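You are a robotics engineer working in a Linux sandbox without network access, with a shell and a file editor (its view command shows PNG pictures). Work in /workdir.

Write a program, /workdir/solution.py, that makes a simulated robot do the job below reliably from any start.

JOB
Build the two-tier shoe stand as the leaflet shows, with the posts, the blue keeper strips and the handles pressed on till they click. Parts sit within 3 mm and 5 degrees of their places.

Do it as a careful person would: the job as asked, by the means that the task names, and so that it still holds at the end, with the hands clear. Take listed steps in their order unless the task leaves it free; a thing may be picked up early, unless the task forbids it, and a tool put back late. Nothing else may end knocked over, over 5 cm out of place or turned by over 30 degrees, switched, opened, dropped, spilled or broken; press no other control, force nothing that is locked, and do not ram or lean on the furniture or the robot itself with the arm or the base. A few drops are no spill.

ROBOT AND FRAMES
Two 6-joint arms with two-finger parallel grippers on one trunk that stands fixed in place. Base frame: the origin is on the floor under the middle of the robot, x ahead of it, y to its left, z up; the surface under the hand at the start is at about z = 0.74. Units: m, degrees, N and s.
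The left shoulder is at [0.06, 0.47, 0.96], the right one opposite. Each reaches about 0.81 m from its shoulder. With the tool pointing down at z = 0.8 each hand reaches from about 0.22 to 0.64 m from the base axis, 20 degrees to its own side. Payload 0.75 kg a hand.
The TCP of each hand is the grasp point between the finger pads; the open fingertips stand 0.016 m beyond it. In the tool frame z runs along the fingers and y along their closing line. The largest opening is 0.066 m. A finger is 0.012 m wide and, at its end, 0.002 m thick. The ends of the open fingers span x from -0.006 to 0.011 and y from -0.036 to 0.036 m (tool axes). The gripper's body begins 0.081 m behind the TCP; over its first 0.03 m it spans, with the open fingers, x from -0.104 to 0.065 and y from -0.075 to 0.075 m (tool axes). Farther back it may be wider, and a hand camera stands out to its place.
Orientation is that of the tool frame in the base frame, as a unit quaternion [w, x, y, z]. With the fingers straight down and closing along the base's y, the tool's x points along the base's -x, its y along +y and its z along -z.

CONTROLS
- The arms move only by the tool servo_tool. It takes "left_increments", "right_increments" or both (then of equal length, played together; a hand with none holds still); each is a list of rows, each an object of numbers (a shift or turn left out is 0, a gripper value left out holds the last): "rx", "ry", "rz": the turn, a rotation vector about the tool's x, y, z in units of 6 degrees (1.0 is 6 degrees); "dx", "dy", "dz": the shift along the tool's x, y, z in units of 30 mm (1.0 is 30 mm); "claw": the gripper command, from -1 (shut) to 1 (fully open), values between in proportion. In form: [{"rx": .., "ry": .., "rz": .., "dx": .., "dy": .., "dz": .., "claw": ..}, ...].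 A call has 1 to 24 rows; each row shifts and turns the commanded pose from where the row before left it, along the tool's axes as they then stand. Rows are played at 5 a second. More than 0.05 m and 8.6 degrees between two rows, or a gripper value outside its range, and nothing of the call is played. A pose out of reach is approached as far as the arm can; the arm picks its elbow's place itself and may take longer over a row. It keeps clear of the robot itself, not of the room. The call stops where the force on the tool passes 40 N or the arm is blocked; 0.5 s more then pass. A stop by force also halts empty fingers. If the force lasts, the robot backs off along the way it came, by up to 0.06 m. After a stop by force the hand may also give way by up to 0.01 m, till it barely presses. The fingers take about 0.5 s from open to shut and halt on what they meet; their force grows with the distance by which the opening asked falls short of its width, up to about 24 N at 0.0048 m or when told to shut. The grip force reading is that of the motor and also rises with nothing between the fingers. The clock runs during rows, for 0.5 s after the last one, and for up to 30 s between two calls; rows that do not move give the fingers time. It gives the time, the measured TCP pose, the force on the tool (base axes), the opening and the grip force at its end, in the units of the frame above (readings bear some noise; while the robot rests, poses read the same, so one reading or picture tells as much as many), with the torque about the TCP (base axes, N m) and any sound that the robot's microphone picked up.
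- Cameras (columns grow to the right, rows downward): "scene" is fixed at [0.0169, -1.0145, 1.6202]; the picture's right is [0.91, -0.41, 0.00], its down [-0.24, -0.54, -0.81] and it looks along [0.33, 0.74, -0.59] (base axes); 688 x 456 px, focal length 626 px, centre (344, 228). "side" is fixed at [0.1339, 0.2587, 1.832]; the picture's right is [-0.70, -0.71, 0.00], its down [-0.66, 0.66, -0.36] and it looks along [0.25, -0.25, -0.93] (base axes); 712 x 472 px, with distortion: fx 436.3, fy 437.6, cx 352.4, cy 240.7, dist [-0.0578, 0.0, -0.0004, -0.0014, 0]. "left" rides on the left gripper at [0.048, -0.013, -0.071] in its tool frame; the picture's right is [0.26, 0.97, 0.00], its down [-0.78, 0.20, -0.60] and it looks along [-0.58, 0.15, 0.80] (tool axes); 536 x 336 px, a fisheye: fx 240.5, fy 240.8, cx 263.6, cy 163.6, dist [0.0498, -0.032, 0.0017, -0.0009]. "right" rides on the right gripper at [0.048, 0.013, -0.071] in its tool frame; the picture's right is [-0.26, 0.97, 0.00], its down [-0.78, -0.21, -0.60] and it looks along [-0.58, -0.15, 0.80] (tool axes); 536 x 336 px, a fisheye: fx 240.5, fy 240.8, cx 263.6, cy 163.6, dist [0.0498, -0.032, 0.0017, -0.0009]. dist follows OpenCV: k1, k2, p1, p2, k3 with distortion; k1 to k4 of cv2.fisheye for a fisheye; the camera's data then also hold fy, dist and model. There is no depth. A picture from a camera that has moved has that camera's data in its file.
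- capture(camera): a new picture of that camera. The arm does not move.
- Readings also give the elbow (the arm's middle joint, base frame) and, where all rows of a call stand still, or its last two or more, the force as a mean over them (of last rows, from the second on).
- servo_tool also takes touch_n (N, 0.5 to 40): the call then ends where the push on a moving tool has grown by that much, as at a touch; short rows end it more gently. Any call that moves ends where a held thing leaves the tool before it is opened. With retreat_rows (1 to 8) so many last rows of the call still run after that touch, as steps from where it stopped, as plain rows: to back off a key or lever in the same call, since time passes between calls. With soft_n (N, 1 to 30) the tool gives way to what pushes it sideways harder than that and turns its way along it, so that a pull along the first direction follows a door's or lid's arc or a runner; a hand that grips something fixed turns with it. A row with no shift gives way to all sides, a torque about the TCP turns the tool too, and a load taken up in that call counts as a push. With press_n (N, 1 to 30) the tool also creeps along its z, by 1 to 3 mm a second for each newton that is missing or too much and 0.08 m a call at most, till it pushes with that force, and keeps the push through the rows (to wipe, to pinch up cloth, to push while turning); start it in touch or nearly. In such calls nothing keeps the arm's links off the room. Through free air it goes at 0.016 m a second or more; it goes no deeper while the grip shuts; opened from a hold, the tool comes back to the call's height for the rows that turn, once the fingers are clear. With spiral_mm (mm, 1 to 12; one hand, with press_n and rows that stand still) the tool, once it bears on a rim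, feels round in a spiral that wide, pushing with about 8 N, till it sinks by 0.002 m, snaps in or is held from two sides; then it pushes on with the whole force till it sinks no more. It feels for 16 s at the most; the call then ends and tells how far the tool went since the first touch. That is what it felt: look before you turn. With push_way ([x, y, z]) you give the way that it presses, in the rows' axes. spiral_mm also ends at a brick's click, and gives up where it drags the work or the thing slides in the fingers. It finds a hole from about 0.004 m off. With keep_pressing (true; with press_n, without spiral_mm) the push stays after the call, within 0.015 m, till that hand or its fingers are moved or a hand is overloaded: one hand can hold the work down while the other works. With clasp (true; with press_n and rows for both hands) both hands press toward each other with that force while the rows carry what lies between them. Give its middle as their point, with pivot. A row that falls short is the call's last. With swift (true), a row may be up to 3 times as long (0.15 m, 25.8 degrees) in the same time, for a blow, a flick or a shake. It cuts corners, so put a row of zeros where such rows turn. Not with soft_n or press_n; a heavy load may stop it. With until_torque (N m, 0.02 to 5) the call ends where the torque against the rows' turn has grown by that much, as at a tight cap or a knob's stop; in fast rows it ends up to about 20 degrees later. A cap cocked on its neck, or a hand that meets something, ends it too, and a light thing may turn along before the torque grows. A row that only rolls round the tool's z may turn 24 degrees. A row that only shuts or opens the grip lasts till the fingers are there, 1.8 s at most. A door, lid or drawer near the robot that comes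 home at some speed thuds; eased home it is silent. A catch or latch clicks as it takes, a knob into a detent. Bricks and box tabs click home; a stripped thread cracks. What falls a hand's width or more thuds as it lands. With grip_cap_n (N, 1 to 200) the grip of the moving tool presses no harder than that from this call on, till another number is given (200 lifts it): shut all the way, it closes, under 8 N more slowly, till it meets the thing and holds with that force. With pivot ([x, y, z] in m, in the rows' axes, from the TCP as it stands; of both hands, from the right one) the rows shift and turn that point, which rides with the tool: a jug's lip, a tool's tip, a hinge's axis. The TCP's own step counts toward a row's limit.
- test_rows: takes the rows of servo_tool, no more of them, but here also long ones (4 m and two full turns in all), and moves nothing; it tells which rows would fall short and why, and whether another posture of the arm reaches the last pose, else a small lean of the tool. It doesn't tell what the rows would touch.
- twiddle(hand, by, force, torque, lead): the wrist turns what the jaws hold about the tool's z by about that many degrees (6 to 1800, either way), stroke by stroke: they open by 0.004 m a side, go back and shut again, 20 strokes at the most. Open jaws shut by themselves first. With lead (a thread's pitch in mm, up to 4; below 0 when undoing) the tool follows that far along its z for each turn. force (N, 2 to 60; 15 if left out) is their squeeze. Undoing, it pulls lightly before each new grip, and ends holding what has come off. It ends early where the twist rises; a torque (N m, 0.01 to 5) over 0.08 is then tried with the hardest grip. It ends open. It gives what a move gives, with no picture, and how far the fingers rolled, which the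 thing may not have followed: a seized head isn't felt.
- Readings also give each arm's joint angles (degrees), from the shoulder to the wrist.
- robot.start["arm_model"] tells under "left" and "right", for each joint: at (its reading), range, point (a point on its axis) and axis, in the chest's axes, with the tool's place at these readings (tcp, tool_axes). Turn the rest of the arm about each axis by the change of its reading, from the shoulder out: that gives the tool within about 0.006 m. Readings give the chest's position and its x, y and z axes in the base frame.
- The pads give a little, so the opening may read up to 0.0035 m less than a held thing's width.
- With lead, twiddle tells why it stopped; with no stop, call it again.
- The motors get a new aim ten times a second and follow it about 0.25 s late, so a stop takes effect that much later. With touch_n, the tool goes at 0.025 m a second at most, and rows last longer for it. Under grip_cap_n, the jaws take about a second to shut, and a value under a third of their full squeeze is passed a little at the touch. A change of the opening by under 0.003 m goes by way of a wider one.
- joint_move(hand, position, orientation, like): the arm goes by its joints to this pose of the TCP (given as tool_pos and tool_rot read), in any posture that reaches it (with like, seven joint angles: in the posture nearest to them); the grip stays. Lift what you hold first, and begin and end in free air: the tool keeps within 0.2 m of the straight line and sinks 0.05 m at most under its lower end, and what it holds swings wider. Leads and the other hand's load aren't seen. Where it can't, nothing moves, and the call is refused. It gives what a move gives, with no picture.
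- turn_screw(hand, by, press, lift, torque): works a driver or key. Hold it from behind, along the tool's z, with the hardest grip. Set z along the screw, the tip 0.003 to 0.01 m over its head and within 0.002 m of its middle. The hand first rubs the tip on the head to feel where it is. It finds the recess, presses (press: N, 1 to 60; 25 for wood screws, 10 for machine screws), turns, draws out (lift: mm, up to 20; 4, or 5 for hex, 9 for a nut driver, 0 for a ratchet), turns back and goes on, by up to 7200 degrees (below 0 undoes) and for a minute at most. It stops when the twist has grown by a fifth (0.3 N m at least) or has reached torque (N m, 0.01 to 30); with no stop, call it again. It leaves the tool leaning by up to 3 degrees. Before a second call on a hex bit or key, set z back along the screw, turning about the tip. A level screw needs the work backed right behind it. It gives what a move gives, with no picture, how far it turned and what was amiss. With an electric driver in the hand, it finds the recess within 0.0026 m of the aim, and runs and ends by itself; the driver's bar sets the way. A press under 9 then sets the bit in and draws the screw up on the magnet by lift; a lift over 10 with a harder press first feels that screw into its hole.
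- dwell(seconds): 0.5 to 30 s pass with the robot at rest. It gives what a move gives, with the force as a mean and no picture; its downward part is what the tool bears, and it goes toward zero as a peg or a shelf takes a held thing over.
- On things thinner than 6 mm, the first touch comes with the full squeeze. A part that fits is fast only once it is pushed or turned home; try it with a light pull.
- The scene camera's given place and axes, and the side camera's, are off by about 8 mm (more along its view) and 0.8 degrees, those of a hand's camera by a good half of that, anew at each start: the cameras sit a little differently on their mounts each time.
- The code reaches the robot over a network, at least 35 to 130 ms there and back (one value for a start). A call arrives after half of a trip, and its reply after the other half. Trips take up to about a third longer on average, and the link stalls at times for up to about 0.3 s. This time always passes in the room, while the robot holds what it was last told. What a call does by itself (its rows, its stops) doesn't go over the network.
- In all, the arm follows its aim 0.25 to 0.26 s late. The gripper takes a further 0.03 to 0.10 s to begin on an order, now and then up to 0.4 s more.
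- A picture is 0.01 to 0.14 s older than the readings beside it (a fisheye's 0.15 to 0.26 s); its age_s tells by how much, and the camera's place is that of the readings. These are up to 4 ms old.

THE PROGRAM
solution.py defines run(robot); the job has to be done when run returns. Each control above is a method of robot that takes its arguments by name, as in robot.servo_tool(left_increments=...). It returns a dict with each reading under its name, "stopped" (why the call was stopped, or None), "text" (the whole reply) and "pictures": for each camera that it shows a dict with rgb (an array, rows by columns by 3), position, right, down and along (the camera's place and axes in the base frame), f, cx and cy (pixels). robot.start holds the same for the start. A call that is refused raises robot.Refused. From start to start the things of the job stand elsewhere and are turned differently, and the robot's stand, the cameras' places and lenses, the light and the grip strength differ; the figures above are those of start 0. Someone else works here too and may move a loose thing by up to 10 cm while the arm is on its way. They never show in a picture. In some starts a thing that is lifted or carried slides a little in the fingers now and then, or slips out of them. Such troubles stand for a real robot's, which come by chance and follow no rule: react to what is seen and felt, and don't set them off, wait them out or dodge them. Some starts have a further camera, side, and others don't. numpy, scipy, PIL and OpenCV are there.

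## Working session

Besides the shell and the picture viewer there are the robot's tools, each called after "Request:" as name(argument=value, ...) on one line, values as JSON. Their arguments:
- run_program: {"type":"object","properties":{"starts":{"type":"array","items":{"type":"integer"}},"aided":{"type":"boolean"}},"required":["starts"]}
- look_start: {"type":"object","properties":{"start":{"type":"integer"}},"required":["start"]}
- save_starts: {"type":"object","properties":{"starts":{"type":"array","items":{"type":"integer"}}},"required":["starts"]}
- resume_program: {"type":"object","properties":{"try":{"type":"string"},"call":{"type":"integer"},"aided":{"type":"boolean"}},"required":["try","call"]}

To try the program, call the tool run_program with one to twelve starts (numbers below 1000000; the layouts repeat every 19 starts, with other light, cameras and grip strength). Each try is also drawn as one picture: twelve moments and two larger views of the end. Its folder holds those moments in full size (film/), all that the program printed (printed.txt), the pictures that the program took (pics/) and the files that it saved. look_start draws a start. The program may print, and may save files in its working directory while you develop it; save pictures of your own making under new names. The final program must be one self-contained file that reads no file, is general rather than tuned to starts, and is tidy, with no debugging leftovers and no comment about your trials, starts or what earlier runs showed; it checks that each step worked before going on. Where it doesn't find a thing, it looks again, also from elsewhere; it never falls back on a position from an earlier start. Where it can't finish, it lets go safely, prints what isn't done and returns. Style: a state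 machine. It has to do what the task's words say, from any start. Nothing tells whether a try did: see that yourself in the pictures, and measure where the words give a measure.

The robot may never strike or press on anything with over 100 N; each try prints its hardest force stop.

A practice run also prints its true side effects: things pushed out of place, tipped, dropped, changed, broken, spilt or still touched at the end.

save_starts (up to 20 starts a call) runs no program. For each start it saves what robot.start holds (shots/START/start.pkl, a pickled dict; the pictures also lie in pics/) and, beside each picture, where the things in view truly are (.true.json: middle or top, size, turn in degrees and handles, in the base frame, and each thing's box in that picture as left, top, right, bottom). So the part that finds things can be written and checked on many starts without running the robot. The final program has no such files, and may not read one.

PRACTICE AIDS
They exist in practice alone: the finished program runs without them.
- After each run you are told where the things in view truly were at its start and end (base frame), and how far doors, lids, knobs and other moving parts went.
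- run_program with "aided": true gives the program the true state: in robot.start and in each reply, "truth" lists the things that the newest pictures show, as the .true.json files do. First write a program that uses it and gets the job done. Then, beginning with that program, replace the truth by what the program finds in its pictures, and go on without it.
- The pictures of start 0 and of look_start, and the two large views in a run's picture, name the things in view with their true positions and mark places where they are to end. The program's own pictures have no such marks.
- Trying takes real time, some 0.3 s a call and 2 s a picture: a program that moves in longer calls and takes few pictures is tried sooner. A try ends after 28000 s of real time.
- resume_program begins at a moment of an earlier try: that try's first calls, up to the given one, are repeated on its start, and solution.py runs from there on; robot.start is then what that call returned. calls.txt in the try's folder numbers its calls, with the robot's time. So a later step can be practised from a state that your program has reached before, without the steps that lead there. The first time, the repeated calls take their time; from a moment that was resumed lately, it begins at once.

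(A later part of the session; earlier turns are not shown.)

```bash
cd /workdir; mkdir -p dev; cat > dev/basic.py <<'EOF'
import numpy as np, pickle, time
from scipy.spatial.transform import Rotation as Rot
def q2R(q): return Rot.from_quat([q[1],q[2],q[3],q[0]]).as_matrix()
DOWN=np.diag([-1.,1,-1])
def Rz(a): return Rot.from_euler('z',a,degrees=True).as_matrix()
def Ry(a): return Rot.from_euler('y',a,degrees=True).as_matrix()
def Rx(a): return Rot.from_euler('x',a,degrees=True).as_matrix()
LOG=[]
class Arm:
    def __init__(s,robot,side):
        s.r=robot; s.side=side; s.last=robot.start
        s.p=np.array(robot.start[side+'_tool_pos']); s.R=q2R(robot.start[side+'_tool_rot'])
    def meas(s): return np.array(s.last[s.side+'_tool_pos']),q2R(s.last[s.side+'_tool_rot'])
    def go(s,p,R=None,claw=None,step=0.03,hold=0,**kw):
        p=np.array(p,float); R=s.R if R is None else R
        rv=Rot.from_matrix(s.R.T@R).as_rotvec()
        n=int(max(1,np.ceil(np.linalg.norm(p-s.p)/step),np.ceil(np.degrees(np.linalg.norm(rv))/7)))
        rows=[];Rc=s.R.copy()
        for i in range(n):
            d=Rc.T@(p-s.p)/n/0.03; r=np.degrees(rv)/n/6
            row=dict(dx=d[0],dy=d[1],dz=d[2],rx=r[0],ry=r[1],rz=r[2])
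            if claw is not None: row['claw']=claw
            rows.append({k:float(v) for k,v in row.items()}); Rc=Rc@Rot.from_rotvec(rv/n).as_matrix()
        rows+=[{'dx':0.0}]*hold
        for i in range(0,len(rows),24):
            t=time.time()
            s.last=s.r.servo_tool(**{s.side+'_increments':rows[i:i+24]},**kw)
        s.p,s.R=p,R
        mp,mR=s.meas()
        print(s.side,'cmd',p.round(4),'err mm',((mp-p)*1e3).round(1),'deg',np.degrees(Rot.from_matrix(mR@R.T).as_rotvec()).round(2),'F',s.last[s.side+'_contact_force'],'stop',s.last['stopped'],'t',s.last['time_s'],'pics',list(s.last.get('pictures',{})),'real %.1f'%(time.time()-t))
        return s.last
    def snap(s,tag=''):
        t=time.time()
        r=s.r.capture(camera=s.side); LOG.append((tag,s.side,r)); 
        return r
EOF
cat dev/basic.py > solution.py; cat >> solution.py <<'EOF'
def run(robot):
    print([a for a in dir(robot) if not a.startswith('_')])
    L=Arm(robot,'left');R=Arm(robot,'right')
    r=L.go([0.35,0.35,1.02],DOWN); print(r['text']); print(r.keys()); print(r.get('truth'))
    L.go([0.35,0.35,1.02],DOWN)
    L.go([0.35,0.35,1.02],DOWN)
    for k in range(5): L.go([0.35+0.001*(k+1),0.35,1.02],DOWN)
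    for k in range(5): L.go([0.355-0.001*(k+1),0.35,1.02],DOWN)
    t=time.time(); r=L.snap(); print(time.time()-t); print(r['text']); print(r.keys()); print(r.get('truth'))
    R.go([0.55,0.04,1.02],DOWN@Ry(-10)); R.snap('leaf')
    R.go([0.62,0.04,0.95],DOWN@Ry(-10)); R.snap('leaf')
    R.go([0.45,0.04,0.98],DOWN@Ry(20)); R.snap()
    R.go([0.45,0.04,0.88],DOWN); R.snap()
    R.go([0.50,-0.11,0.86],DOWN); R.snap()
    R.go([0.53,-0.11,0.81],DOWN); R.snap()
    R.go([0.46,-0.10,0.82],DOWN); R.snap()
    R.go([0.50,-0.18,0.88],DOWN); R.snap()
    R.go([0.50,-0.18,0.80],DOWN); R.snap()
    R.go([0.55,-0.25,0.92],DOWN); R.snap()
    R.go([0.58,-0.31,0.88],DOWN); R.snap()
    R.go([0.55,-0.25,1.0],DOWN); R.snap()
    R.go([0.30,-0.25,1.0],DOWN); R.snap()
    R.go([0.30,-0.25,0.97],DOWN@Ry(20)); r=R.snap(); print(r.get('truth'))
    pickle.dump(LOG,open('log.pkl','wb'))
EOF
```

```text
(no output)
```

Request:
run_program(starts=[0], aided=true)

```text
start 0: the program ran to its end; ended at 34 s after 42 calls; force stops 0; side effects: none; picture: runs/002_start0/film.png
truly, at the start (base frame, m): stand base frame middle [0.525, 0.042, 0.759], turned -87.0 degrees; steel rod middle [0.473, 0.483, 0.757], turned 2.0 degrees; steel rod middle [0.474, 0.452, 0.757], turned 2.0 degrees; steel rod middle [0.475, 0.421, 0.757], turned 2.0 degrees; steel rod middle [0.476, 0.39, 0.757], turned 2.0 degrees; steel rod middle [0.477, 0.359, 0.757], turned 2.0 degrees; steel rod middle [0.479, 0.328, 0.757], turned 2.0 degrees; steel rod middle [0.48, 0.297, 0.757], turned 2.0 degrees; steel rod middle [0.481, 0.266, 0.757], turned 2.0 degrees; notched side bar middle [0.504, -0.18, 0.754], turned -96.0 degrees; notched side bar middle [0.53, -0.245, 0.754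], turned -90.0 degrees; corner post middle [0.322, -0.164, 0.838], turned 87.0 degrees; corner post middle [0.319, -0.219, 0.838], turned 87.0 degrees; corner post middle [0.316, -0.273, 0.838], turned 87.0 degrees; corner post middle [0.313, -0.328, 0.838], turned 87.0 degrees; arched handle middle [0.608, -0.31, 0.789], turned -97.0 degrees
truly, at the end (base frame, m): stand base frame middle [0.525, 0.042, 0.759], turned -87.0 degrees; steel rod middle [0.473, 0.483, 0.757], turned 2.0 degrees; steel rod middle [0.474, 0.452, 0.757], turned 2.0 degrees; steel rod middle [0.475, 0.421, 0.757], turned 2.0 degrees; steel rod middle [0.476, 0.39, 0.757], turned 2.0 degrees; steel rod middle [0.477, 0.359, 0.757], turned 2.0 degrees; steel rod middle [0.479, 0.328, 0.757], turned 2.0 degrees; steel rod middle [0.48, 0.297, 0.757], turned 2.0 degrees; steel rod middle [0.481, 0.266, 0.757], turned 2.0 degrees; notched side bar middle [0.504, -0.18, 0.754], turned -96.0 degrees; notched side bar middle [0.53, -0.245, 0.754], turned -90.0 degrees; corner post middle [0.328, -0.176, 0.838], turned 87.0 degrees; corner post middle [0.328, -0.233, 0.837], turned 75.0 degrees; corner post middle [0.31, -0.286, 0.837], turned 87.0 degrees; corner post middle [0.324, -0.325, 0.837], turned 85.0 degrees; arched handle middle [0.608, -0.31, 0.789], turned -97.0 degrees
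66.7  -94.3   81.8] deg [ 0.34  5.73 -0.23] F [3.6, 3.5, 3.4] stop None t 32.5 pics [] real 1.6
right cmd [ 0.3  -0.25  0.97] err mm [-171.4  -94.7   83.8] deg [0.85 4.6  0.2 ] F [0.8, 0.8, 2.6] stop None t 33.8 pics [] real 0.9
[{'name': 'stand base frame', 'centre': [0.525, 0.042, 0.759], 'size': [0.334, 0.204, 0.038], 'yaw': -87.0, 'tilt': 0, 'foot_top_z': [0.74, 0.778]}, {'name': 'steel rod', 'centre': [0.473, 0.483, 0.757], 'size': [0.324, 0.01, 0.01], 'yaw': 2.0, 'tilt': 11, 'foot_top_z': [0.751, 0.763]}, {'name': 'steel rod', 'centre': [0.474, 0.452, 0.757], 'size': [0.324, 0.01, 0.01], 'yaw': 2.0, 'tilt': 11, 'foot_top_z': [0.751, 0.763]}, {'name': 'steel rod', 'centre': [0.475, 0.421, 0.757], 'size': [0.324, 0.01, 0.01], 'yaw': 2.0, 'tilt': 11, 'foot_top_z': [0.751, 0.763]}, {'name': 'steel rod', 'centre': [0.476, 0.39, 0.757], 'size': [0.324, 0.01, 0.01], 'yaw': 2.0, 'tilt': 11, 'foot_top_z': [0.751, 0.763]}, {'name': 'steel rod', 'centre': [0.477, 0.359, 0.757], 'size': [0.324, 0.01, 0.01], 'yaw': 2.0, 'tilt': 11, 'foot_top_z': [0.751, 0.763]}, {'name': 'steel rod', 'centre': [0.479, 0.328, 0.757], 'size': [0.324, 0.01, 0.01], 'yaw': 2.0, 'tilt': 11, 'foot_top_z': [0.751, 0.763]}, {'name': 'steel rod', 'centre': [0.48, 0.297, 0.757], 'size': [0.324, 0.01, 0.01], 'yaw': 2.0, 'tilt': 11, 'foot_top_z': [0.751, 0.763]}, {'name': 'steel rod', 'centre': [0.481, 0.266, 0.757], 'size': [0.324, 0.01, 0.01], 'yaw': 2.0, 'tilt': 11, 'foot_top_z': [0.751, 0.763]}, {'name': 'notched side bar', 'centre': [0.504, -0.18, 0.754], 'size': [0.024, 0.203, 0.028], 'yaw': -96.0, 'tilt': 0, 'foot_top_z': [0.74, 0.768]}, {'name': 'notched side bar', 'centre': [0.53, -0.245, 0.754], 'size': [0.024, 0.203, 0.028], 'yaw': -90.0, 'tilt': 0, 'foot_top_z': [0.74, 0.768]}, {'name': 'corner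 post', 'centre': [0.328, -0.176, 0.838], 'size': [0.018, 0.018, 0.184], 'yaw': 87.0, 'tilt': 7, 'foot_top_z': [0.745, 0.93]}, {'name': 'corner post', 'centre': [0.328, -0.233, 0.837], 'size': [0.018, 0.018, 0.184], 'yaw': 75.0, 'tilt': 9, 'foot_top_z': [0.745, 0.93]}, {'name': 'corner post', 'centre': [0.31, -0.286, 0.837], 'size': [0.018, 0.018, 0.184], 'yaw': 87.0, 'tilt': 8, 'foot_top_z': [0.745, 0.93]}, {'name': 'corner post', 'centre': [0.324, -0.325, 0.837], 'size': [0.018, 0.018, 0.184], 'yaw': 85.0, 'tilt': 8, 'foot_top_z': [0.745, 0.93]}, {'name': 'arched handle', 'centre': [0.608, -0.31, 0.789], 'size': [0.024, 0.204, 0.099], 'yaw': -97.0, 'tilt': 0, 'foot_top_z': [0.74, 0.839]}]
```

```bash
cd /workdir; ls runs/002_start0 runs/002_start0/*/ ; cut -c1-400 runs/002_start0/printed.txt; head -20 runs/002_start0/calls.txt
```

```text
runs/002_start0:
calls.txt
film
film.png
log.pkl
pics
printed.txt
solution.py

runs/002_start0/film/:
00_0s.png
01_5s.png
02_5s.png
03_11s.png
04_16s.png
05_16s.png
06_22s.png
07_22s.png
08_28s.png
09_34s.png
10_34s.png
11_34s.png

runs/002_start0/pics/:
000_left.json
000_left.png
000_right.json
000_right.png
000_scene.json
000_scene.png
000_side.json
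000_side.png
016_left.json
016_left.png
018_right.json
018_right.png
020_right.json
020_right.png
023_right.json
023_right.png
025_right.json
025_right.png
027_right.json
027_right.png
029_right.json
029_right.png
032_right.json
032_right.png
034_right.json
034_right.png
036_right.json
036_right.png
038_right.json
038_right.png
041_right.json
041_right.png
043_right.json
043_right.png
045_right.json
045_right.png
048_right.json
048_right.png
['Refused', 'start']
left cmd [0.35 0.35 1.02] err mm [ 1.2 -2.5 -3.3] deg [0.11 0.69 0.  ] F [8.6, -3.6, 3.7] stop None t 1.8 pics [] real 1.2
time_s: 1.8
left_tool_pos: [0.3512, 0.3475, 1.0167]
left_tool_rot: [-0.006, 0.0, 1.0, 0.001]
left_contact_force: [8.6, -3.6, 3.7]
left_moment: [0.14, 0.2, 0.02]
left_grip_width: 0.066
left_finger_force: 0.0
left_joint angles: [22.7, -7.1, 0.0, 106.4, 0.2, 81.4, 22.6]
left_elbow: [0.0809, 0.4609, 1.265]
right_tool_pos: [0.3363, -0.1114, 1.0288]
right_tool_rot: [-0.004, -0.001, 1.0, -0.005]
right_contact_force: [3.9, 5.0, 3.5]
right_moment: [-0.17, 0.18, 0.03]
right_grip_width: 0.066
right_finger_force: 0.0
right_joint angles: [52.4, 19.3, 0.0, 69.8, 0.0, 91.7, 52.2]
right_elbow: [0.1551, -0.347, 1.2239]
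left joints allow a turn about the tool's z of: [190.0, -150.0]
chest position: [-0.0001, -0.0001, 0.96]
chest axes: [[1.0, 0.0, 0.0], [0.0, 1.0, 0.0], [0.0, 0.0, 1.0]]
dict_keys(['stopped', 'text', 'time_s', 'left_tool_pos', 'left_tool_rot', 'left_contact_force', 'left_moment', 'left_grip_width', 'left_finger_force', 'left_joint angles', 'left_elbow', 'right_tool_pos', 'right_tool_rot', 'right_contact_force', 'right_moment', 'right_grip_width', 'right_finger_force', 'right_joint angles', 'right_elbow', "left joints allow a turn about the tool's z of", 'chest pos
[{'name': 'stand base frame', 'centre': [0.525, 0.042, 0.759], 'size': [0.334, 0.204, 0.038], 'yaw': -87.0, 'tilt': 0, 'foot_top_z': [0.74, 0.778]}, {'name': 'steel rod', 'centre': [0.473, 0.483, 0.757], 'size': [0.324, 0.01, 0.01], 'yaw': 2.0, 'tilt': 11, 'foot_top_z': [0.751, 0.763]}, {'name': 'steel rod', 'centre': [0.474, 0.452, 0.757], 'size': [0.324, 0.01, 0.01], 'yaw': 2.0, 'tilt': 11, 'foo
left cmd [0.35 0.35 1.02] err mm [ 1.1 -1.6 -3.9] deg [0.11 0.69 0.  ] F [8.0, -4.3, 2.8] stop None t 2.6 pics [] real 0.5
left cmd [0.35 0.35 1.02] err mm [ 1.  -1.5 -4. ] deg [0.11 0.69 0.  ] F [8.3, -4.0, 3.1] stop None t 3.4 pics [] real 0.5
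left cmd [0.351 0.35  1.02 ] err mm [ 0.2 -0.7 -3.7] deg [0.11 0.69 0.  ] F [5.6, -2.8, 1.7] stop None t 4.2 pics [] real 0.5
left cmd [0.352 0.35  1.02 ] err mm [-0.6 -0.3 -3.6] deg [0.11 0.69 0.  ] F [2.5, -2.1, 0.6] stop None t 5.0 pics [] real 0.5
left cmd [0.353 0.35  1.02 ] err mm [-1.5  0.  -3.6] deg [0.11 0.69 0.  ] F [1.4, -1.0, -1.2] stop None t 5.8 pics [] real 1.0
left cmd [0.354 0.35  1.02 ] err mm [-2.3  0.3 -3.4] deg [0.11 0.57 0.  ] F [-1.5, -0.3, -2.5] stop None t 6.7 pics [] real 0.5
left cmd [0.355 0.35  1.02 ] err mm [-3.1  0.3 -3.2] deg [0.   0.57 0.  ] F [-2.3, -0.2, -2.7] stop None t 7.5 pics [] real 0.5
left cmd [0.354 0.35  1.02 ] err mm [-2.   0.5 -3.2] deg [0.   0.46 0.  ] F [-0.7, -0.3, -2.3] stop None t 8.3 pics [] real 0.5
left cmd [0.353 0.35  1.02 ] err mm [-0.9  0.4 -3. ] deg [0.   0.46 0.  ] F [-0.3, 0.3, -1.7] stop None t 9.1 pics [] real 0.5
left cmd [0.352 0.35  1.02 ] err mm [ 0.2  0.4 -2.9] deg [0.   0.46 0.  ] F [1.1, -2.2, -2.0] stop None t 9.9 pics [] real 0.4
left cmd [0.351 0.35  1.02 ] err mm [ 1.2  0.4 -2.8] deg [0.   0.46 0.  ] F [4.9, -2.0, -0.4] stop None t 10.8 pics [] real 0.5
left cmd [0.35 0.35 1.02] err mm [ 2.1  0.4 -2.8] deg [0.   0.46 0.  ] F [7.4, -2.0, 2.1] stop None t 11.6 pics [] real 0.9
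1.1771047115325928
taken
dict_keys(['stopped', 'text', 'taken', 'truth', 'pictures'])
[{'name': 'stand base frame', 'centre': [0.525, 0.042, 0.759], 'size': [0.334, 0.204, 0.038], 'yaw': -87.0, 'tilt': 0, 'foot_top_z': [0.74, 0.778]}, {'name': 'steel rod', 'centre': [0.473, 0.483, 0.757], 'size': [0.324, 0.01, 0.01], 'yaw': 2.0, 'tilt': 11, 'foot_top_z': [0.751, 0.763]}, {'name': 'steel rod', 'centre': [0.474, 0.452, 0.757], 'size': [0.324, 0.01, 0.01], 'yaw': 2.0, 'tilt': 11, 'foo
right cmd [0.55 0.04 1.02] err mm [-132.   -91.1   11. ] deg [-0.02  5.99  0.23] F [-2.9, -2.1, -0.1] stop None t 13.2 pics [] real 1.0
right cmd [0.62 0.04 0.95] err mm [-178.6  -92.8   46.2] deg [-0.47  6.45  0.07] F [-1.9, -1.6, 0.8] stop None t 14.4 pics [] real 0.9
right cmd [0.45 0.04 0.98] err mm [-167.1  -92.3   50.7] deg [-1.3   6.24 -0.12] F [10.1, 13.6, 4.0] stop None t 16.4 pics [] real 1.1
right cmd [0.45 0.04 0.88] err mm [-182.9  -94.3   55.6] deg [-1.38  7.22  0.11] F [6.9, 12.1, 0.2] stop None t 17.9 pics [] real 0.8
right cmd [ 0.5  -0.11  0.86] err mm [-188.4  -91.6   54.6] deg [-0.69  7.22  0.  ] F [6.8, 6.6, -0.4] stop None t 19.9 pics [] real 1.2
right cmd [ 0.53 -0.11  0.81] err mm [-192.8  -91.8   63.6] deg [0.46 5.96 0.  ] F [0.6, 1.3, 3.2] stop None t 21.0 pics [] real 1.4
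right cmd [ 0.46 -0.1   0.82] err mm [-188.2  -94.7   60.3] deg [-0.92  6.65  0.  ] F [6.6, 6.5, -0.7] stop None t 22.3 pics [] real 1.3
right cmd [ 0.5  -0.18  0.88] err mm [-187.   -93.3   51.6] deg [-0.57  7.45 -0.11] F [-0.6, -0.9, -5.2] stop None t 23.8 pics [] real 1.1
right cmd [ 0.5  -0.18  0.8 ] err mm [-184.5  -90.    76.4] deg [1.03 4.24 0.11] F [4.2, 2.8, 32.3] stop None t 25.2 pics [] real 1.1
right cmd [ 0.55 -0.25  0.92] err mm [-183.2  -92.3   45. ] deg [0.   7.68 0.  ] F [-0.4, 0.4, -5.9] stop None t 26.9 pics [] real 1.9
right cmd [ 0.58 -0.31  0.88] err mm [-183.5  -90.3   56.5] deg [0.69 5.84 0.11] F [2.2, 0.3, 4.9] stop None t 28.2 pics [] real 1.2
right cmd [ 0.55 -0.25  1.  ] err mm [-170.3  -96.5   43.9] deg [-0.23  7.68  0.  ] F [-0.2, -0.6, -5.6] stop None t 29.9 pics [] real 1.2
right cmd [ 0.3  -0.25  1.  ] err mm [-166.7  -94.3   81.8] deg [ 0.34  5.73 -0.23] F [3.6, 3.5, 3.4] stop None t 32.5 pics [] real 1.6
right cmd [ 0.3  -0.25  0.97] err mm [-171.4  -94.7   83.8] deg [0.85 4.6  0.2 ] F [0.8, 0.8, 2.6] stop None t 33.8 pics [] real 0.9
[{'name': 'stand base frame', 'centre': [0.525, 0.042, 0.759], 'size': [0.334, 0.204, 0.038], 'yaw': -87.0, 'tilt': 0, 'foot_top_z': [0.74, 0.778]}, {'name': 'steel rod', 'centre': [0.473, 0.483, 0.757], 'size': [0.324, 0.01, 0.01], 'yaw': 2.0, 'tilt': 11, 'foot_top_z': [0.751, 0.763]}, {'name': 'steel rod', 'centre': [0.474, 0.452, 0.757], 'size': [0.324, 0.01, 0.01], 'yaw': 2.0, 'tilt': 11, 'foo
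1 1.8 s servo_tool
2 2.6 s servo_tool
3 3.4 s servo_tool
4 4.2 s servo_tool
5 5.0 s servo_tool
6 5.8 s servo_tool
7 6.7 s servo_tool
8 7.5 s servo_tool
9 8.3 s servo_tool
10 9.1 s servo_tool
11 9.9 s servo_tool
12 10.8 s servo_tool
13 11.6 s servo_tool
14 11.7 s capture
15 13.2 s servo_tool
16 13.3 s capture
17 14.4 s servo_tool
18 14.5 s capture
19 16.4 s servo_tool
20 16.5 s capture
```

View /workdir/runs/002_start0/film.png

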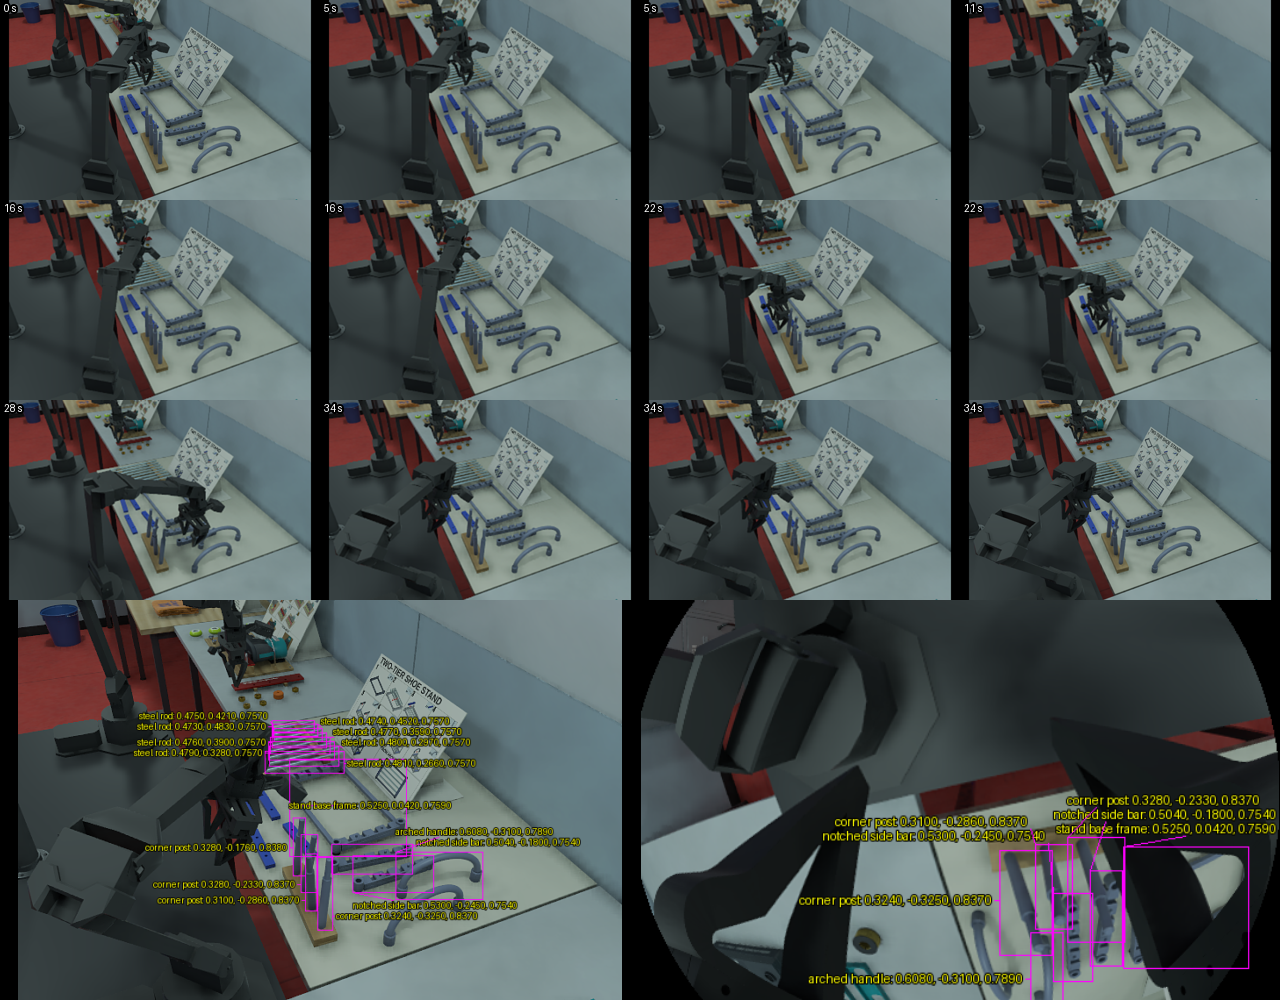

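```bash
cd /workdir; cat > dev/kin.py <<'EOF'
import numpy as np
from scipy.spatial.transform import Rotation as Rot
def q2R(q): return Rot.from_quat([q[1],q[2],q[3],q[0]]).as_matrix()
def R2q(R):
    x,y,z,w=Rot.from_matrix(R).as_quat(); return [float(w),float(x),float(y),float(z)]
def Rz(a):
    c,s=np.cos(np.radians(a)),np.sin(np.radians(a)); return np.array([[c,-s,0],[s,c,0],[0,0,1.]])
def Ry(a):
    c,s=np.cos(np.radians(a)),np.sin(np.radians(a)); return np.array([[c,0,s],[0,1.,0],[-s,0,c]])
def Rx(a):
    c,s=np.cos(np.radians(a)),np.sin(np.radians(a)); return np.array([[1.,0,0],[0,c,-s],[0,s,c]])
DOWN=np.diag([-1.,1,-1])
SH={'left':np.array([0.06,0.47,0.96]),'right':np.array([0.06,-0.47,0.96])}
SG={'left':-1,'right':1}
L1=np.hypot(0.3,0.05955);A1=np.degrees(np.arctan2(0.05955,0.3));L2=0.3;L3=0.1998
def fk(side,q):
    s=SG[side]
    R1=Rz(s*q[0]); e=SH[side]+R1@Ry(q[1]+A1)@[0,0,L1]
    R3=R1@Ry(q[1]+q[2]); w=e+R3@[0,0,L2]
    R=R3@Rz(s*q[3])@Ry(q[4])@Rz(s*q[5])
    return w+R[:,2]*L3,R,e,w
def ik(side,p,R):
    s=SG[side]; w=np.array(p)-R[:,2]*L3-SH[side]; d=np.linalg.norm(w)
    if d>=L1+L2: return None
    h=np.degrees(np.arctan2(w[1],w[0]))
    el=np.degrees(np.arccos((d*d-L1*L1-L2*L2)/(2*L1*L2)))
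    a=np.degrees(np.arccos(w[2]/d))-np.degrees(np.arccos((d*d+L1*L1-L2*L2)/(2*L1*d)))
    q2=a-A1;q3=el+A1
    M=(Rz(h)@Ry(q2+q3)).T@R
    q5=np.degrees(np.arccos(np.clip(M[2,2],-1,1))); q4=np.degrees(np.arctan2(M[1,2],M[0,2])); q6=np.degrees(np.arctan2(M[2,1],-M[2,0]))
    return np.array([s*h,q2,q3,s*q4,q5,s*q6])
def jac(side,q):
    p,R,_,_=fk(side,q);J=np.zeros((6,6))
    for i in range(6):
        d=np.zeros(6);d[i]=1e-3
        p2,R2,_,_=fk(side,q+d)
        J[:3,i]=(p2-p)/np.radians(1e-3);J[3:,i]=Rot.from_matrix(R2@R.T).as_rotvec()/np.radians(1e-3)
    return J
EOF
cd dev; python3 -c "
from kin import *
import pickle
for s in range(0,19,4):
    d=pickle.load(open(f'../shots/{s}/start.pkl','rb'))
    for side in SH:
        q=np.array(d[side+'_joint angles'])[[0,1,3,4,5,6]]
        p,R,e,w=fk(side,q)
        print(((p-d[side+'_tool_pos'])*1e3).round(1),np.degrees(Rot.from_matrix(R@q2R(d[side+'_tool_rot']).T).as_rotvec()).round(2),(ik(side,d[side+'_tool_pos'],q2R(d[side+'_tool_rot']))-q).round(2))
        P=d['pictures'][side];C=np.array([P['right'],P['down'],P['along']]).T;Rm=q2R(d[side+'_tool_rot'])
        print('   ',(Rm.T@(P['position']-d[side+'_tool_pos'])).round(4),(Rm.T@C).T.round(3).ravel(),P['dist'],P['cx'],P['cy'])
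"
```

```text
[-0.1 -0.5 -0.2] [ 0.15  0.07 -0.11] [-0.09 -0.15  0.18  0.07 -0.18  0.01]
    [ 0.0485 -0.0133 -0.0706] [ 0.255  0.967 -0.003 -0.776  0.202 -0.598 -0.578  0.155  0.801] [ 0.0498 -0.032   0.0017 -0.0009] 263.6 163.6
[-0.2 -0.1 -0.4] [-0.03  0.09 -0.02] [ 0.02 -0.   -0.07 -0.06 -0.   -0.  ]
    [ 0.048   0.0129 -0.0712] [-0.256  0.967 -0.002 -0.776 -0.207 -0.596 -0.577 -0.151  0.803] [ 0.0498 -0.032   0.0017 -0.0009] 263.6 163.6
[ 0.3 -0.3  0.4] [-0.03 -0.17 -0.1 ] [-0.05  0.05  0.02  0.05  0.1   0.04]
    [ 0.0485 -0.0124 -0.0703] [ 0.255  0.967  0.002 -0.775  0.205 -0.598 -0.579  0.151  0.801] [ 0.0498 -0.032   0.0017 -0.0009] 263.6 163.6
[-0.3  0.  -0.1] [-0.04 -0.01 -0.01] [-0.04  0.   -0.02  0.03 -0.02 -0.05]
    [ 0.0479  0.0128 -0.071 ] [-0.258  0.966  0.001 -0.774 -0.206 -0.599 -0.578 -0.155  0.801] [ 0.0498 -0.032   0.0017 -0.0009] 263.6 163.6
[ 0.3  0.2 -0.6] [0.05 0.15 0.02] [ 0.08 -0.11  0.05 -0.09 -0.08  0.07]
    [ 0.0476 -0.0121 -0.0705] [ 0.257  0.966  0.    -0.776  0.206 -0.597 -0.577  0.153  0.803] [ 0.0498 -0.032   0.0017 -0.0009] 263.6 163.6
[ 0.1 -0.1  0.5] [-0.   -0.07 -0.01] [-0.01  0.03  0.06  0.06 -0.05 -0.03]
    [ 0.0493  0.013  -0.0702] [-0.256  0.967  0.001 -0.775 -0.205 -0.599 -0.579 -0.154  0.801] [ 0.0498 -0.032   0.0017 -0.0009] 263.6 163.6
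[ 0.1  0.3 -0.5] [0.12 0.05 0.01] [ 0.02 -0.04 -0.03  0.01 -0.06  0.01]
    [ 0.0485 -0.0124 -0.0704] [ 0.257  0.966 -0.001 -0.776  0.206 -0.596 -0.576  0.154  0.803] [ 0.0498 -0.032   0.0017 -0.0009] 263.6 163.6
[-0.1 -0.   0.1] [ 0.01  0.01 -0.01] [-0.    0.01  0.01 -0.02 -0.02 -0.02]
    [ 0.0478  0.0128 -0.0713] [-0.256  0.967  0.    -0.776 -0.205 -0.596 -0.577 -0.153  0.803] [ 0.0498 -0.032   0.0017 -0.0009] 263.6 163.6
[-0.3 -0.3 -0.4] [0.1  0.01 0.01] [-0.08 -0.06  0.02  0.05 -0.04 -0.1 ]
    [ 0.0485 -0.0136 -0.0705] [ 0.258  0.966 -0.002 -0.775  0.206 -0.598 -0.577  0.156  0.801] [ 0.0498 -0.032   0.0017 -0.0009] 263.6 163.6
[-0.4 -0.   0.3] [ 0.05  0.08 -0.02] [ 0.01  0.03  0.02 -0.09 -0.06 -0.02]
    [ 0.0482  0.0133 -0.0714] [-0.255  0.967 -0.001 -0.776 -0.205 -0.596 -0.577 -0.151  0.803] [ 0.0498 -0.032   0.0017 -0.0009] 263.6 163.6
```

```bash
cd /workdir; cat > dev/basic.py <<'EOF'
import pickle, time
LOG=[];MOV=[]
class Arm:
    def __init__(s,robot,side):
        s.r=robot; s.side=side; s.last=robot.start
        if side+'_tool_pos' not in s.last: s.last=robot.dwell(seconds=0.5)
        s.p,s.R=s.meas()
    def meas(s): return np.array(s.last[s.side+'_tool_pos']),q2R(s.last[s.side+'_tool_rot'])
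    def q(s): return np.array(s.last[s.side+'_joint angles'])[[0,1,3,4,5,6]]
    def rep(s,t):
        mp,mR=s.meas();p,R=s.p,s.R
        MOV.append((s.side,p,R,{k:v for k,v in s.last.items() if k!='pictures'}))
        extra=[l for l in s.last['text'].split('\n') if not l.startswith(('left_','right_','chest','time_s','left joints','right joints'))]
        print(s.side[0],p.round(4),'e',((mp-p)*1e3).round(1),'dq',(s.q()-ik(s.side,p,R)).round(1),'F',s.last[s.side+'_contact_force'],'w',s.last[s.side+'_grip_width'],s.last['stopped'] or '','t',s.last['time_s'],extra or '')
    def go(s,p,R=None,claw=None,step=0.03,hold=0,**kw):
        p=np.array(p,float); R=s.R if R is None else R
        d=np.linalg.norm(p-R[:,2]*L3-SH[s.side])
        if d>0.598: print('UNREACHABLE',p,d); return
        rv=Rot.from_matrix(s.R.T@R).as_rotvec()
        n=int(max(1,np.ceil(np.linalg.norm(p-s.p)/step),np.ceil(np.degrees(np.linalg.norm(rv))/7)))
        rows=[];Rc=s.R.copy()
        for i in range(n):
            d=Rc.T@(p-s.p)/n/0.03; r=np.degrees(rv)/n/6
            row=dict(dx=d[0],dy=d[1],dz=d[2],rx=r[0],ry=r[1],rz=r[2])
            if claw is not None: row['claw']=claw
            rows.append({k:float(v) for k,v in row.items()}); Rc=Rc@Rot.from_rotvec(rv/n).as_matrix()
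        rows+=[{'dx':0.0}]*hold
        for i in range(0,len(rows),24):
            t=time.time()
            s.last=s.r.servo_tool(**{s.side+'_increments':rows[i:i+24]},**kw)
        s.p,s.R=p,R
        s.rep(t)
        return s.last
    def jm(s,p,R):
        s.p,s.R=np.array(p,float),R
        s.last=s.r.joint_move(hand=s.side,position=[float(v) for v in p],orientation=R2q(R)); s.rep(0)
    def snap(s,tag=''):
        r=s.r.capture(camera=s.side); LOG.append((tag,s.side,r,s.last)); 
        return r
def save(): pickle.dump((LOG,MOV),open('log.pkl','wb'))
EOF
cat dev/kin.py dev/basic.py > solution.py; cat >> solution.py <<'EOF'
def O(yaw=0,tilt=0,roll=0): return Rz(yaw)@Ry(-tilt)@DOWN@Rz(roll)
def run(robot):
    L=Arm(robot,'left');R=Arm(robot,'right')
    def v(A,p,o,tag='',**k): A.go(p,o,hold=2,**k); A.snap(tag)
    R.jm([0.42,-0.30,1.04],O(0,0)); R.snap('over')
    R.go(R.p); R.go(R.p)
    v(L,[0.60,0.09,0.95],O(-15,45),'leaf')
    v(L,[0.64,0.10,0.88],O(-15,45),'leaf')
    v(L,[0.48,0.12,0.92],O(0,0),'frame')
    v(L,[0.47,0.2,0.88],O(0,0),'frame')
    v(L,[0.46,0.195,0.815],O(0,0),'frame')
    v(L,[0.52,0.197,0.815],O(0,0),'frame')
    v(L,[0.57,0.2,0.815],O(0,0),'frame')
    v(L,[0.517,0.21,0.815],O(-87,0),'frame')
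    v(L,[0.44,0.21,0.815],O(-87,0),'frame')
    v(L,[0.517,0.26,0.80],O(-87,15),'frame')
    v(L,[0.517,0.26,0.9],O(-87,0),'frame')
    v(L,[0.36,0.16,0.86],O(-87,0),'strip')
    v(L,[0.34,0.14,0.79],O(-87,0),'strip')
    v(L,[0.32,0.12,0.79],O(0,0),'strip')
    v(L,[0.32,0.12,0.79],O(0,0),'closed',claw=-1)
    v(L,[0.40,0.37,0.92],O(0,0),'rods',claw=1)
    v(L,[0.48,0.30,0.80],O(0,0),'rods')
    v(L,[0.37,0.30,0.80],O(0,0),'rods')
    v(L,[0.48,0.37,0.85],O(-90,0),'rods')
    L.jm([0.35,0.4,1.0],O())
    v(R,[0.26,-0.25,1.0],O(0,0),'posts')
    v(R,[0.31,-0.275,0.965],O(0,0),'posts')
    v(R,[0.31,-0.42,0.97],O(60,0),'posts')
    v(R,[0.32,-0.42,0.85],O(90,0),'posts')
    v(R,[0.42,-0.42,1.0],O(0,0),'h')
    v(R,[0.52,-0.32,0.93],O(0,0),'h')
    v(R,[0.60,-0.31,0.875],O(0,0),'h')
    v(R,[0.60,-0.42,0.88],O(83,0),'h')
    v(R,[0.58,-0.48,0.88],O(83,0),'h')
    v(R,[0.56,-0.50,0.80],O(83,20),'h')
    R.go([0.56,-0.48,0.9],O(83,0))
    v(R,[0.50,-0.2,0.9],O(0,0),'bar')
    v(R,[0.50,-0.18,0.82],O(0,0),'bar')
    R.go([0.50,-0.2,0.95],O(0,0))
    save()
EOF
```

```text
(no output)
```

Request:
run_program(starts=[0], aided=true)

```text
start 0: the program ran to its end; ended at 82 s after 69 calls; force stops 0; side effects: none; picture: runs/003_start0/film.png
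truly, at the start (base frame, m): stand base frame middle [0.525, 0.042, 0.759], turned -87.0 degrees; steel rod middle [0.473, 0.483, 0.757], turned 2.0 degrees; steel rod middle [0.474, 0.452, 0.757], turned 2.0 degrees; steel rod middle [0.475, 0.421, 0.757], turned 2.0 degrees; steel rod middle [0.476, 0.39, 0.757], turned 2.0 degrees; steel rod middle [0.477, 0.359, 0.757], turned 2.0 degrees; steel rod middle [0.479, 0.328, 0.757], turned 2.0 degrees; steel rod middle [0.48, 0.297, 0.757], turned 2.0 degrees; steel rod middle [0.481, 0.266, 0.757], turned 2.0 degrees; notched side bar middle [0.504, -0.18, 0.754], turned -96.0 degrees; notched side bar middle [0.53, -0.245, 0.754], turned -90.0 degrees; corner post middle [0.322, -0.164, 0.838], turned 87.0 degrees; corner post middle [0.319, -0.219, 0.838], turned 87.0 degrees; corner post middle [0.316, -0.273, 0.838], turned 87.0 degrees; corner post middle [0.313, -0.328, 0.838], turned 87.0 degrees; arched handle middle [0.608, -0.31, 0.789], turned -97.0 degrees
truly, at the end (base frame, m): stand base frame middle [0.525, 0.042, 0.759], turned -87.0 degrees; steel rod middle [0.473, 0.483, 0.757], turned 2.0 degrees; steel rod middle [0.474, 0.452, 0.757], turned 2.0 degrees; steel rod middle [0.475, 0.421, 0.757], turned 2.0 degrees; steel rod middle [0.476, 0.39, 0.757], turned 2.0 degrees; steel rod middle [0.477, 0.359, 0.757], turned 2.0 degrees; steel rod middle [0.479, 0.328, 0.757], turned 2.0 degrees; steel rod middle [0.48, 0.297, 0.757], turned 2.0 degrees; steel rod middle [0.481, 0.266, 0.757], turned 2.0 degrees; notched side bar middle [0.504, -0.18, 0.754], turned -96.0 degrees; notched side bar middle [0.53, -0.245, 0.754], turned -90.0 degrees; corner post middle [0.322, -0.164, 0.838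], turned 87.0 degrees; corner post middle [0.319, -0.219, 0.838], turned 87.0 degrees; corner post middle [0.316, -0.273, 0.838], turned 87.0 degrees; corner post middle [0.313, -0.328, 0.838], turned 87.0 degrees; arched handle middle [0.607, -0.371, 0.763], turned -92.0 degrees
9.1, -8.0, -2.3] w 0.066  t 29.0 
l [0.34 0.14 0.79] e [ 5.4 -2.2  7.6] dq [-0.3 -0.6 -0.8 -0.1  0.5 -0.2] F [1.1, -0.3, 4.0] w 0.066  t 30.7 
l [0.32 0.12 0.79] e [3.1 1.3 3.7] dq [-0.3 -0.5 -0.1 -0.3  0.3  0. ] F [-1.5, 3.4, 3.6] w 0.066  t 34.4 
l [0.32 0.12 0.79] e [2.8 0.4 3.8] dq [-0.2 -0.5 -0.1 -0.3  0.3  0.1] F [-1.7, 3.9, 2.6] w 0.0  t 36.1 
l [0.4  0.37 0.92] e [-2.5 -1.7 -9.5] dq [ 0.1  1.3  0.2  0.4 -0.1 -0.1] F [-1.0, -0.3, -6.2] w 0.0656  t 39.3 
l [0.48 0.3  0.8 ] e [-0.5 -0.4  3.8] dq [-0.  -0.4 -0.1  0.4  0.7 -0.3] F [-9.4, 4.5, 2.7] w 0.0656  t 41.7 
l [0.37 0.3  0.8 ] e [ 0.1  0.3 -5.9] dq [-0.2  1.3 -0.7  0.4  0.4 -0.4] F [8.9, -4.9, -5.0] w 0.0656  t 43.7 
l [0.48 0.37 0.85] e [-0.5 -3.5  2.5] dq [ 0.2 -0.2 -0.   0.7  0.2 -0.2] F [-10.4, 1.8, 0.1] w 0.0656  t 47.5 
l [0.35 0.4  1.  ] e [ 2.5 -1.2 -8.1] dq [ 0.   1.7 -0.1  0.1 -0.4 -0.4] F [9.4, -1.2, 1.4] w 0.0656  t 49.5 
r [ 0.26 -0.25  1.  ] e [ 1.  -0.5 -7.5] dq [-0.3  1.5 -0.1  0.1  0.2 -0.4] F [6.6, 5.4, 1.3] w 0.066  t 51.7 
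r [ 0.31  -0.275  0.965] e [-1.9  0.3  0.2] dq [ 0.1  0.1 -0.1  0.2  0.4  0. ] F [-1.6, 0.5, 3.0] w 0.066  t 53.5 
r [ 0.31 -0.42  0.97] e [ 0.4  1.6 -4.8] dq [ 0.3  1.2 -0.1  0.  -0.   0.3] F [7.5, 2.8, 0.6] w 0.066  t 56.4 
r [ 0.32 -0.42  0.85] e [-1.3  0.1  0.1] dq [ 0.1  0.   0.  -0.2  0.4  0.1] F [1.1, 1.2, 4.1] w 0.066  t 58.5 
r [ 0.42 -0.42  1.  ] e [-3.2 -0.3 -5.2] dq [-0.   0.1  1.   0.2 -0.2 -0.7] F [-8.0, 0.2, -3.7] w 0.066  t 62.3 
r [ 0.52 -0.32  0.93] e [-2.1 -2.5 -7. ] dq [-0.3  0.3  0.9  0.1 -0.4 -0.4] F [-10.6, -4.2, -2.0] w 0.066  t 64.6 
r [ 0.6   -0.31   0.875] e [-4.   1.7 -9.2] dq [ 0.3  0.3  1.1  0.1 -0.6  0.1] F [-16.1, -5.6, -1.3] w 0.066  t 66.5 
r [ 0.6  -0.42  0.88] e [ -4.8   2.3 -27.1] dq [ 0.3  2.8  0.1 -0.1 -0.2  0.2] F [14.0, 1.1, -1.2] w 0.066  t 70.1 
r [ 0.58 -0.48  0.88] e [ -5.4   2.4 -24.2] dq [ 0.3  2.4  0.5 -0.1 -0.3  0.2] F [14.3, 1.0, -1.0] w 0.066  t 71.8 
r [ 0.56 -0.5   0.8 ] e [-1.6  0.7 -3.3] dq [ 0.2  0.4  0.  -0.4  0.2  0.1] F [2.2, -0.7, 2.8] w 0.066  t 73.6 
r [ 0.56 -0.48  0.9 ] e [ -6.9  -0.8 -27.4] dq [-0.3  2.4  1.3  0.3 -0.7 -0.2] F [-0.4, 0.6, -4.6] w 0.066  t 75.1 
r [ 0.5 -0.2  0.9] e [-3.  -4.3 -8.9] dq [-0.3  0.1  1.5  0.1 -0.7 -0.3] F [-10.5, -7.4, -1.0] w 0.066  t 78.5 
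r [ 0.5  -0.18  0.82] e [-0.5 -3.5 -5.2] dq [-0.3  0.2  0.7  0.2 -0.5 -0.4] F [3.7, 0.7, 3.2] w 0.066  t 80.3 
r [ 0.5  -0.2   0.95] e [ -4.2  -0.8 -28.6] dq [ 0.1  2.3  1.4  0.2 -0.8  0.2] F [-1.1, 0.0, -4.7] w 0.066  t 82.0
```

```bash
cd /workdir; head -16 runs/003_start0/printed.txt | cut -c1-200; cat > dev/mont.py <<'EOF'
import cv2,numpy as np,pickle,sys
def mont(ims,cols=3,labels=None,out='/workdir/v/m.png',scale=1):
    ims=[cv2.resize(i,None,fx=scale,fy=scale,interpolation=cv2.INTER_CUBIC) if scale!=1 else i.copy() for i in ims]
    H=max(i.shape[0] for i in ims);W=max(i.shape[1] for i in ims)
    ims=[np.ascontiguousarray(np.pad(i,((0,H-i.shape[0]),(0,W-i.shape[1]),(0,0)))) for i in ims]
    if labels:
        for i,l in zip(ims,labels): cv2.putText(i,str(l),(4,18),0,0.55,(255,255,0),1,cv2.LINE_AA)
    while len(ims)%cols: ims.append(np.zeros_like(ims[0]))
    cv2.imwrite(out,np.vstack([np.hstack(ims[i:i+cols]) for i in range(0,len(ims),cols)])[:,:,::-1])
if __name__=='__main__':
    LOG=pickle.load(open(sys.argv[1]+'/log.pkl','rb'))[0]
    idx=eval(sys.argv[2])
    mont([list(LOG[i][2]['pictures'].values())[0]['rgb'] for i in idx],int(sys.argv[3]),[f'{i} {LOG[i][0]}' for i in idx],scale=float(sys.argv[4]) if len(sys.argv)>4 else 1)
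EOF
python3 dev/mont.py runs/003_start0 "range(0,12)" 3
```

```text
r [ 0.42 -0.3   1.04] e [  1.2   2.9 -13.8] dq [ 0.3  2.  -0.1 -0.1  0.1  0.1] F [9.5, 5.0, 3.2] w 0.066  t 1.3 
r [ 0.42 -0.3   1.04] e [  1.2   2.2 -13.9] dq [ 0.2  2.   0.1 -0.1  0.1  0. ] F [8.9, 4.1, 3.2] w 0.066  t 2.3 
r [ 0.42 -0.3   1.04] e [  1.1   2.1 -13.9] dq [ 0.2  1.9  0.1 -0.1 -0.   0. ] F [9.1, 4.8, 2.7] w 0.066  t 3.1 
l [0.6  0.09 0.95] e [-3.6  0.3  1.7] dq [ 0.1 -0.5  0.4  0.9  0.6 -0.9] F [-10.9, 9.0, 0.2] w 0.066  t 5.9 
l [0.64 0.1  0.88] e [-2.5 -0.7  1.3] dq [ 0.2 -0.3  0.   0.9  0.7 -0.7] F [-12.7, 8.7, 1.3] w 0.066  t 7.6 
l [0.48 0.12 0.92] e [ -0.6   2.2 -21. ] dq [-0.1  2.2  0.   0.   0.  -0.4] F [0.7, -1.0, -4.4] w 0.066  t 10.1 
l [0.47 0.2  0.88] e [ -2.2  -0.5 -13.3] dq [ 0.1  1.9 -0.5  0.1  0.3 -0.2] F [12.4, -9.1, -1.4] w 0.066  t 12.1 
l [0.46  0.195 0.815] e [ 4.2 -2.   7.8] dq [-0.1 -0.5 -0.9  0.1  0.5 -0.5] F [2.0, -0.6, 3.6] w 0.066  t 13.8 
l [0.52  0.197 0.815] e [-0.9 -2.6  3.2] dq [ 0.2 -0.3 -0.2  0.2  0.3 -0.1] F [-13.7, 7.0, 0.3] w 0.066  t 15.5 
l [0.57  0.2   0.815] e [-1.  -1.7  3.5] dq [ 0.1 -0.4  0.2  0.2  0.2 -0.2] F [-19.0, 9.7, -0.4] w 0.066  t 17.1 
l [0.517 0.21  0.815] e [ -1.6   2.1 -16.3] dq [-0.1  2.3 -0.9  0.1  0.6  0.1] F [13.4, -7.6, -3.5] w 0.066  t 20.8 
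l [0.44  0.21  0.815] e [ -0.7   1.6 -11.5] dq [-0.2  1.9 -0.8  0.1  0.4 -0.3] F [11.4, -6.7, -4.0] w 0.066  t 22.6 
l [0.517 0.26  0.8  ] e [-2.  -2.6  3.4] dq [ 0.3 -0.6  0.4  0.2 -0.  -0.1] F [-11.0, 3.3, 2.8] w 0.066  t 24.5 
l [0.517 0.26  0.9  ] e [ -2.6   1.9 -17.8] dq [-0.3  1.8  0.3  0.5 -0.1 -0.4] F [-2.0, 0.5, -5.3] w 0.066  t 26.4 
l [0.36 0.16 0.86] e [ 1.9  1.3 -9.1] dq [-0.3  1.7 -0.8  0.   0.4 -0.2] F [9.1, -8.0, -2.3] w 0.066  t 29.0 
l [0.34 0.14 0.79] e [ 5.4 -2.2  7.6] dq [-0.3 -0.6 -0.8 -0.1  0.5 -0.2] F [1.1, -0.3, 4.0] w 0.066  t 30.7 
```

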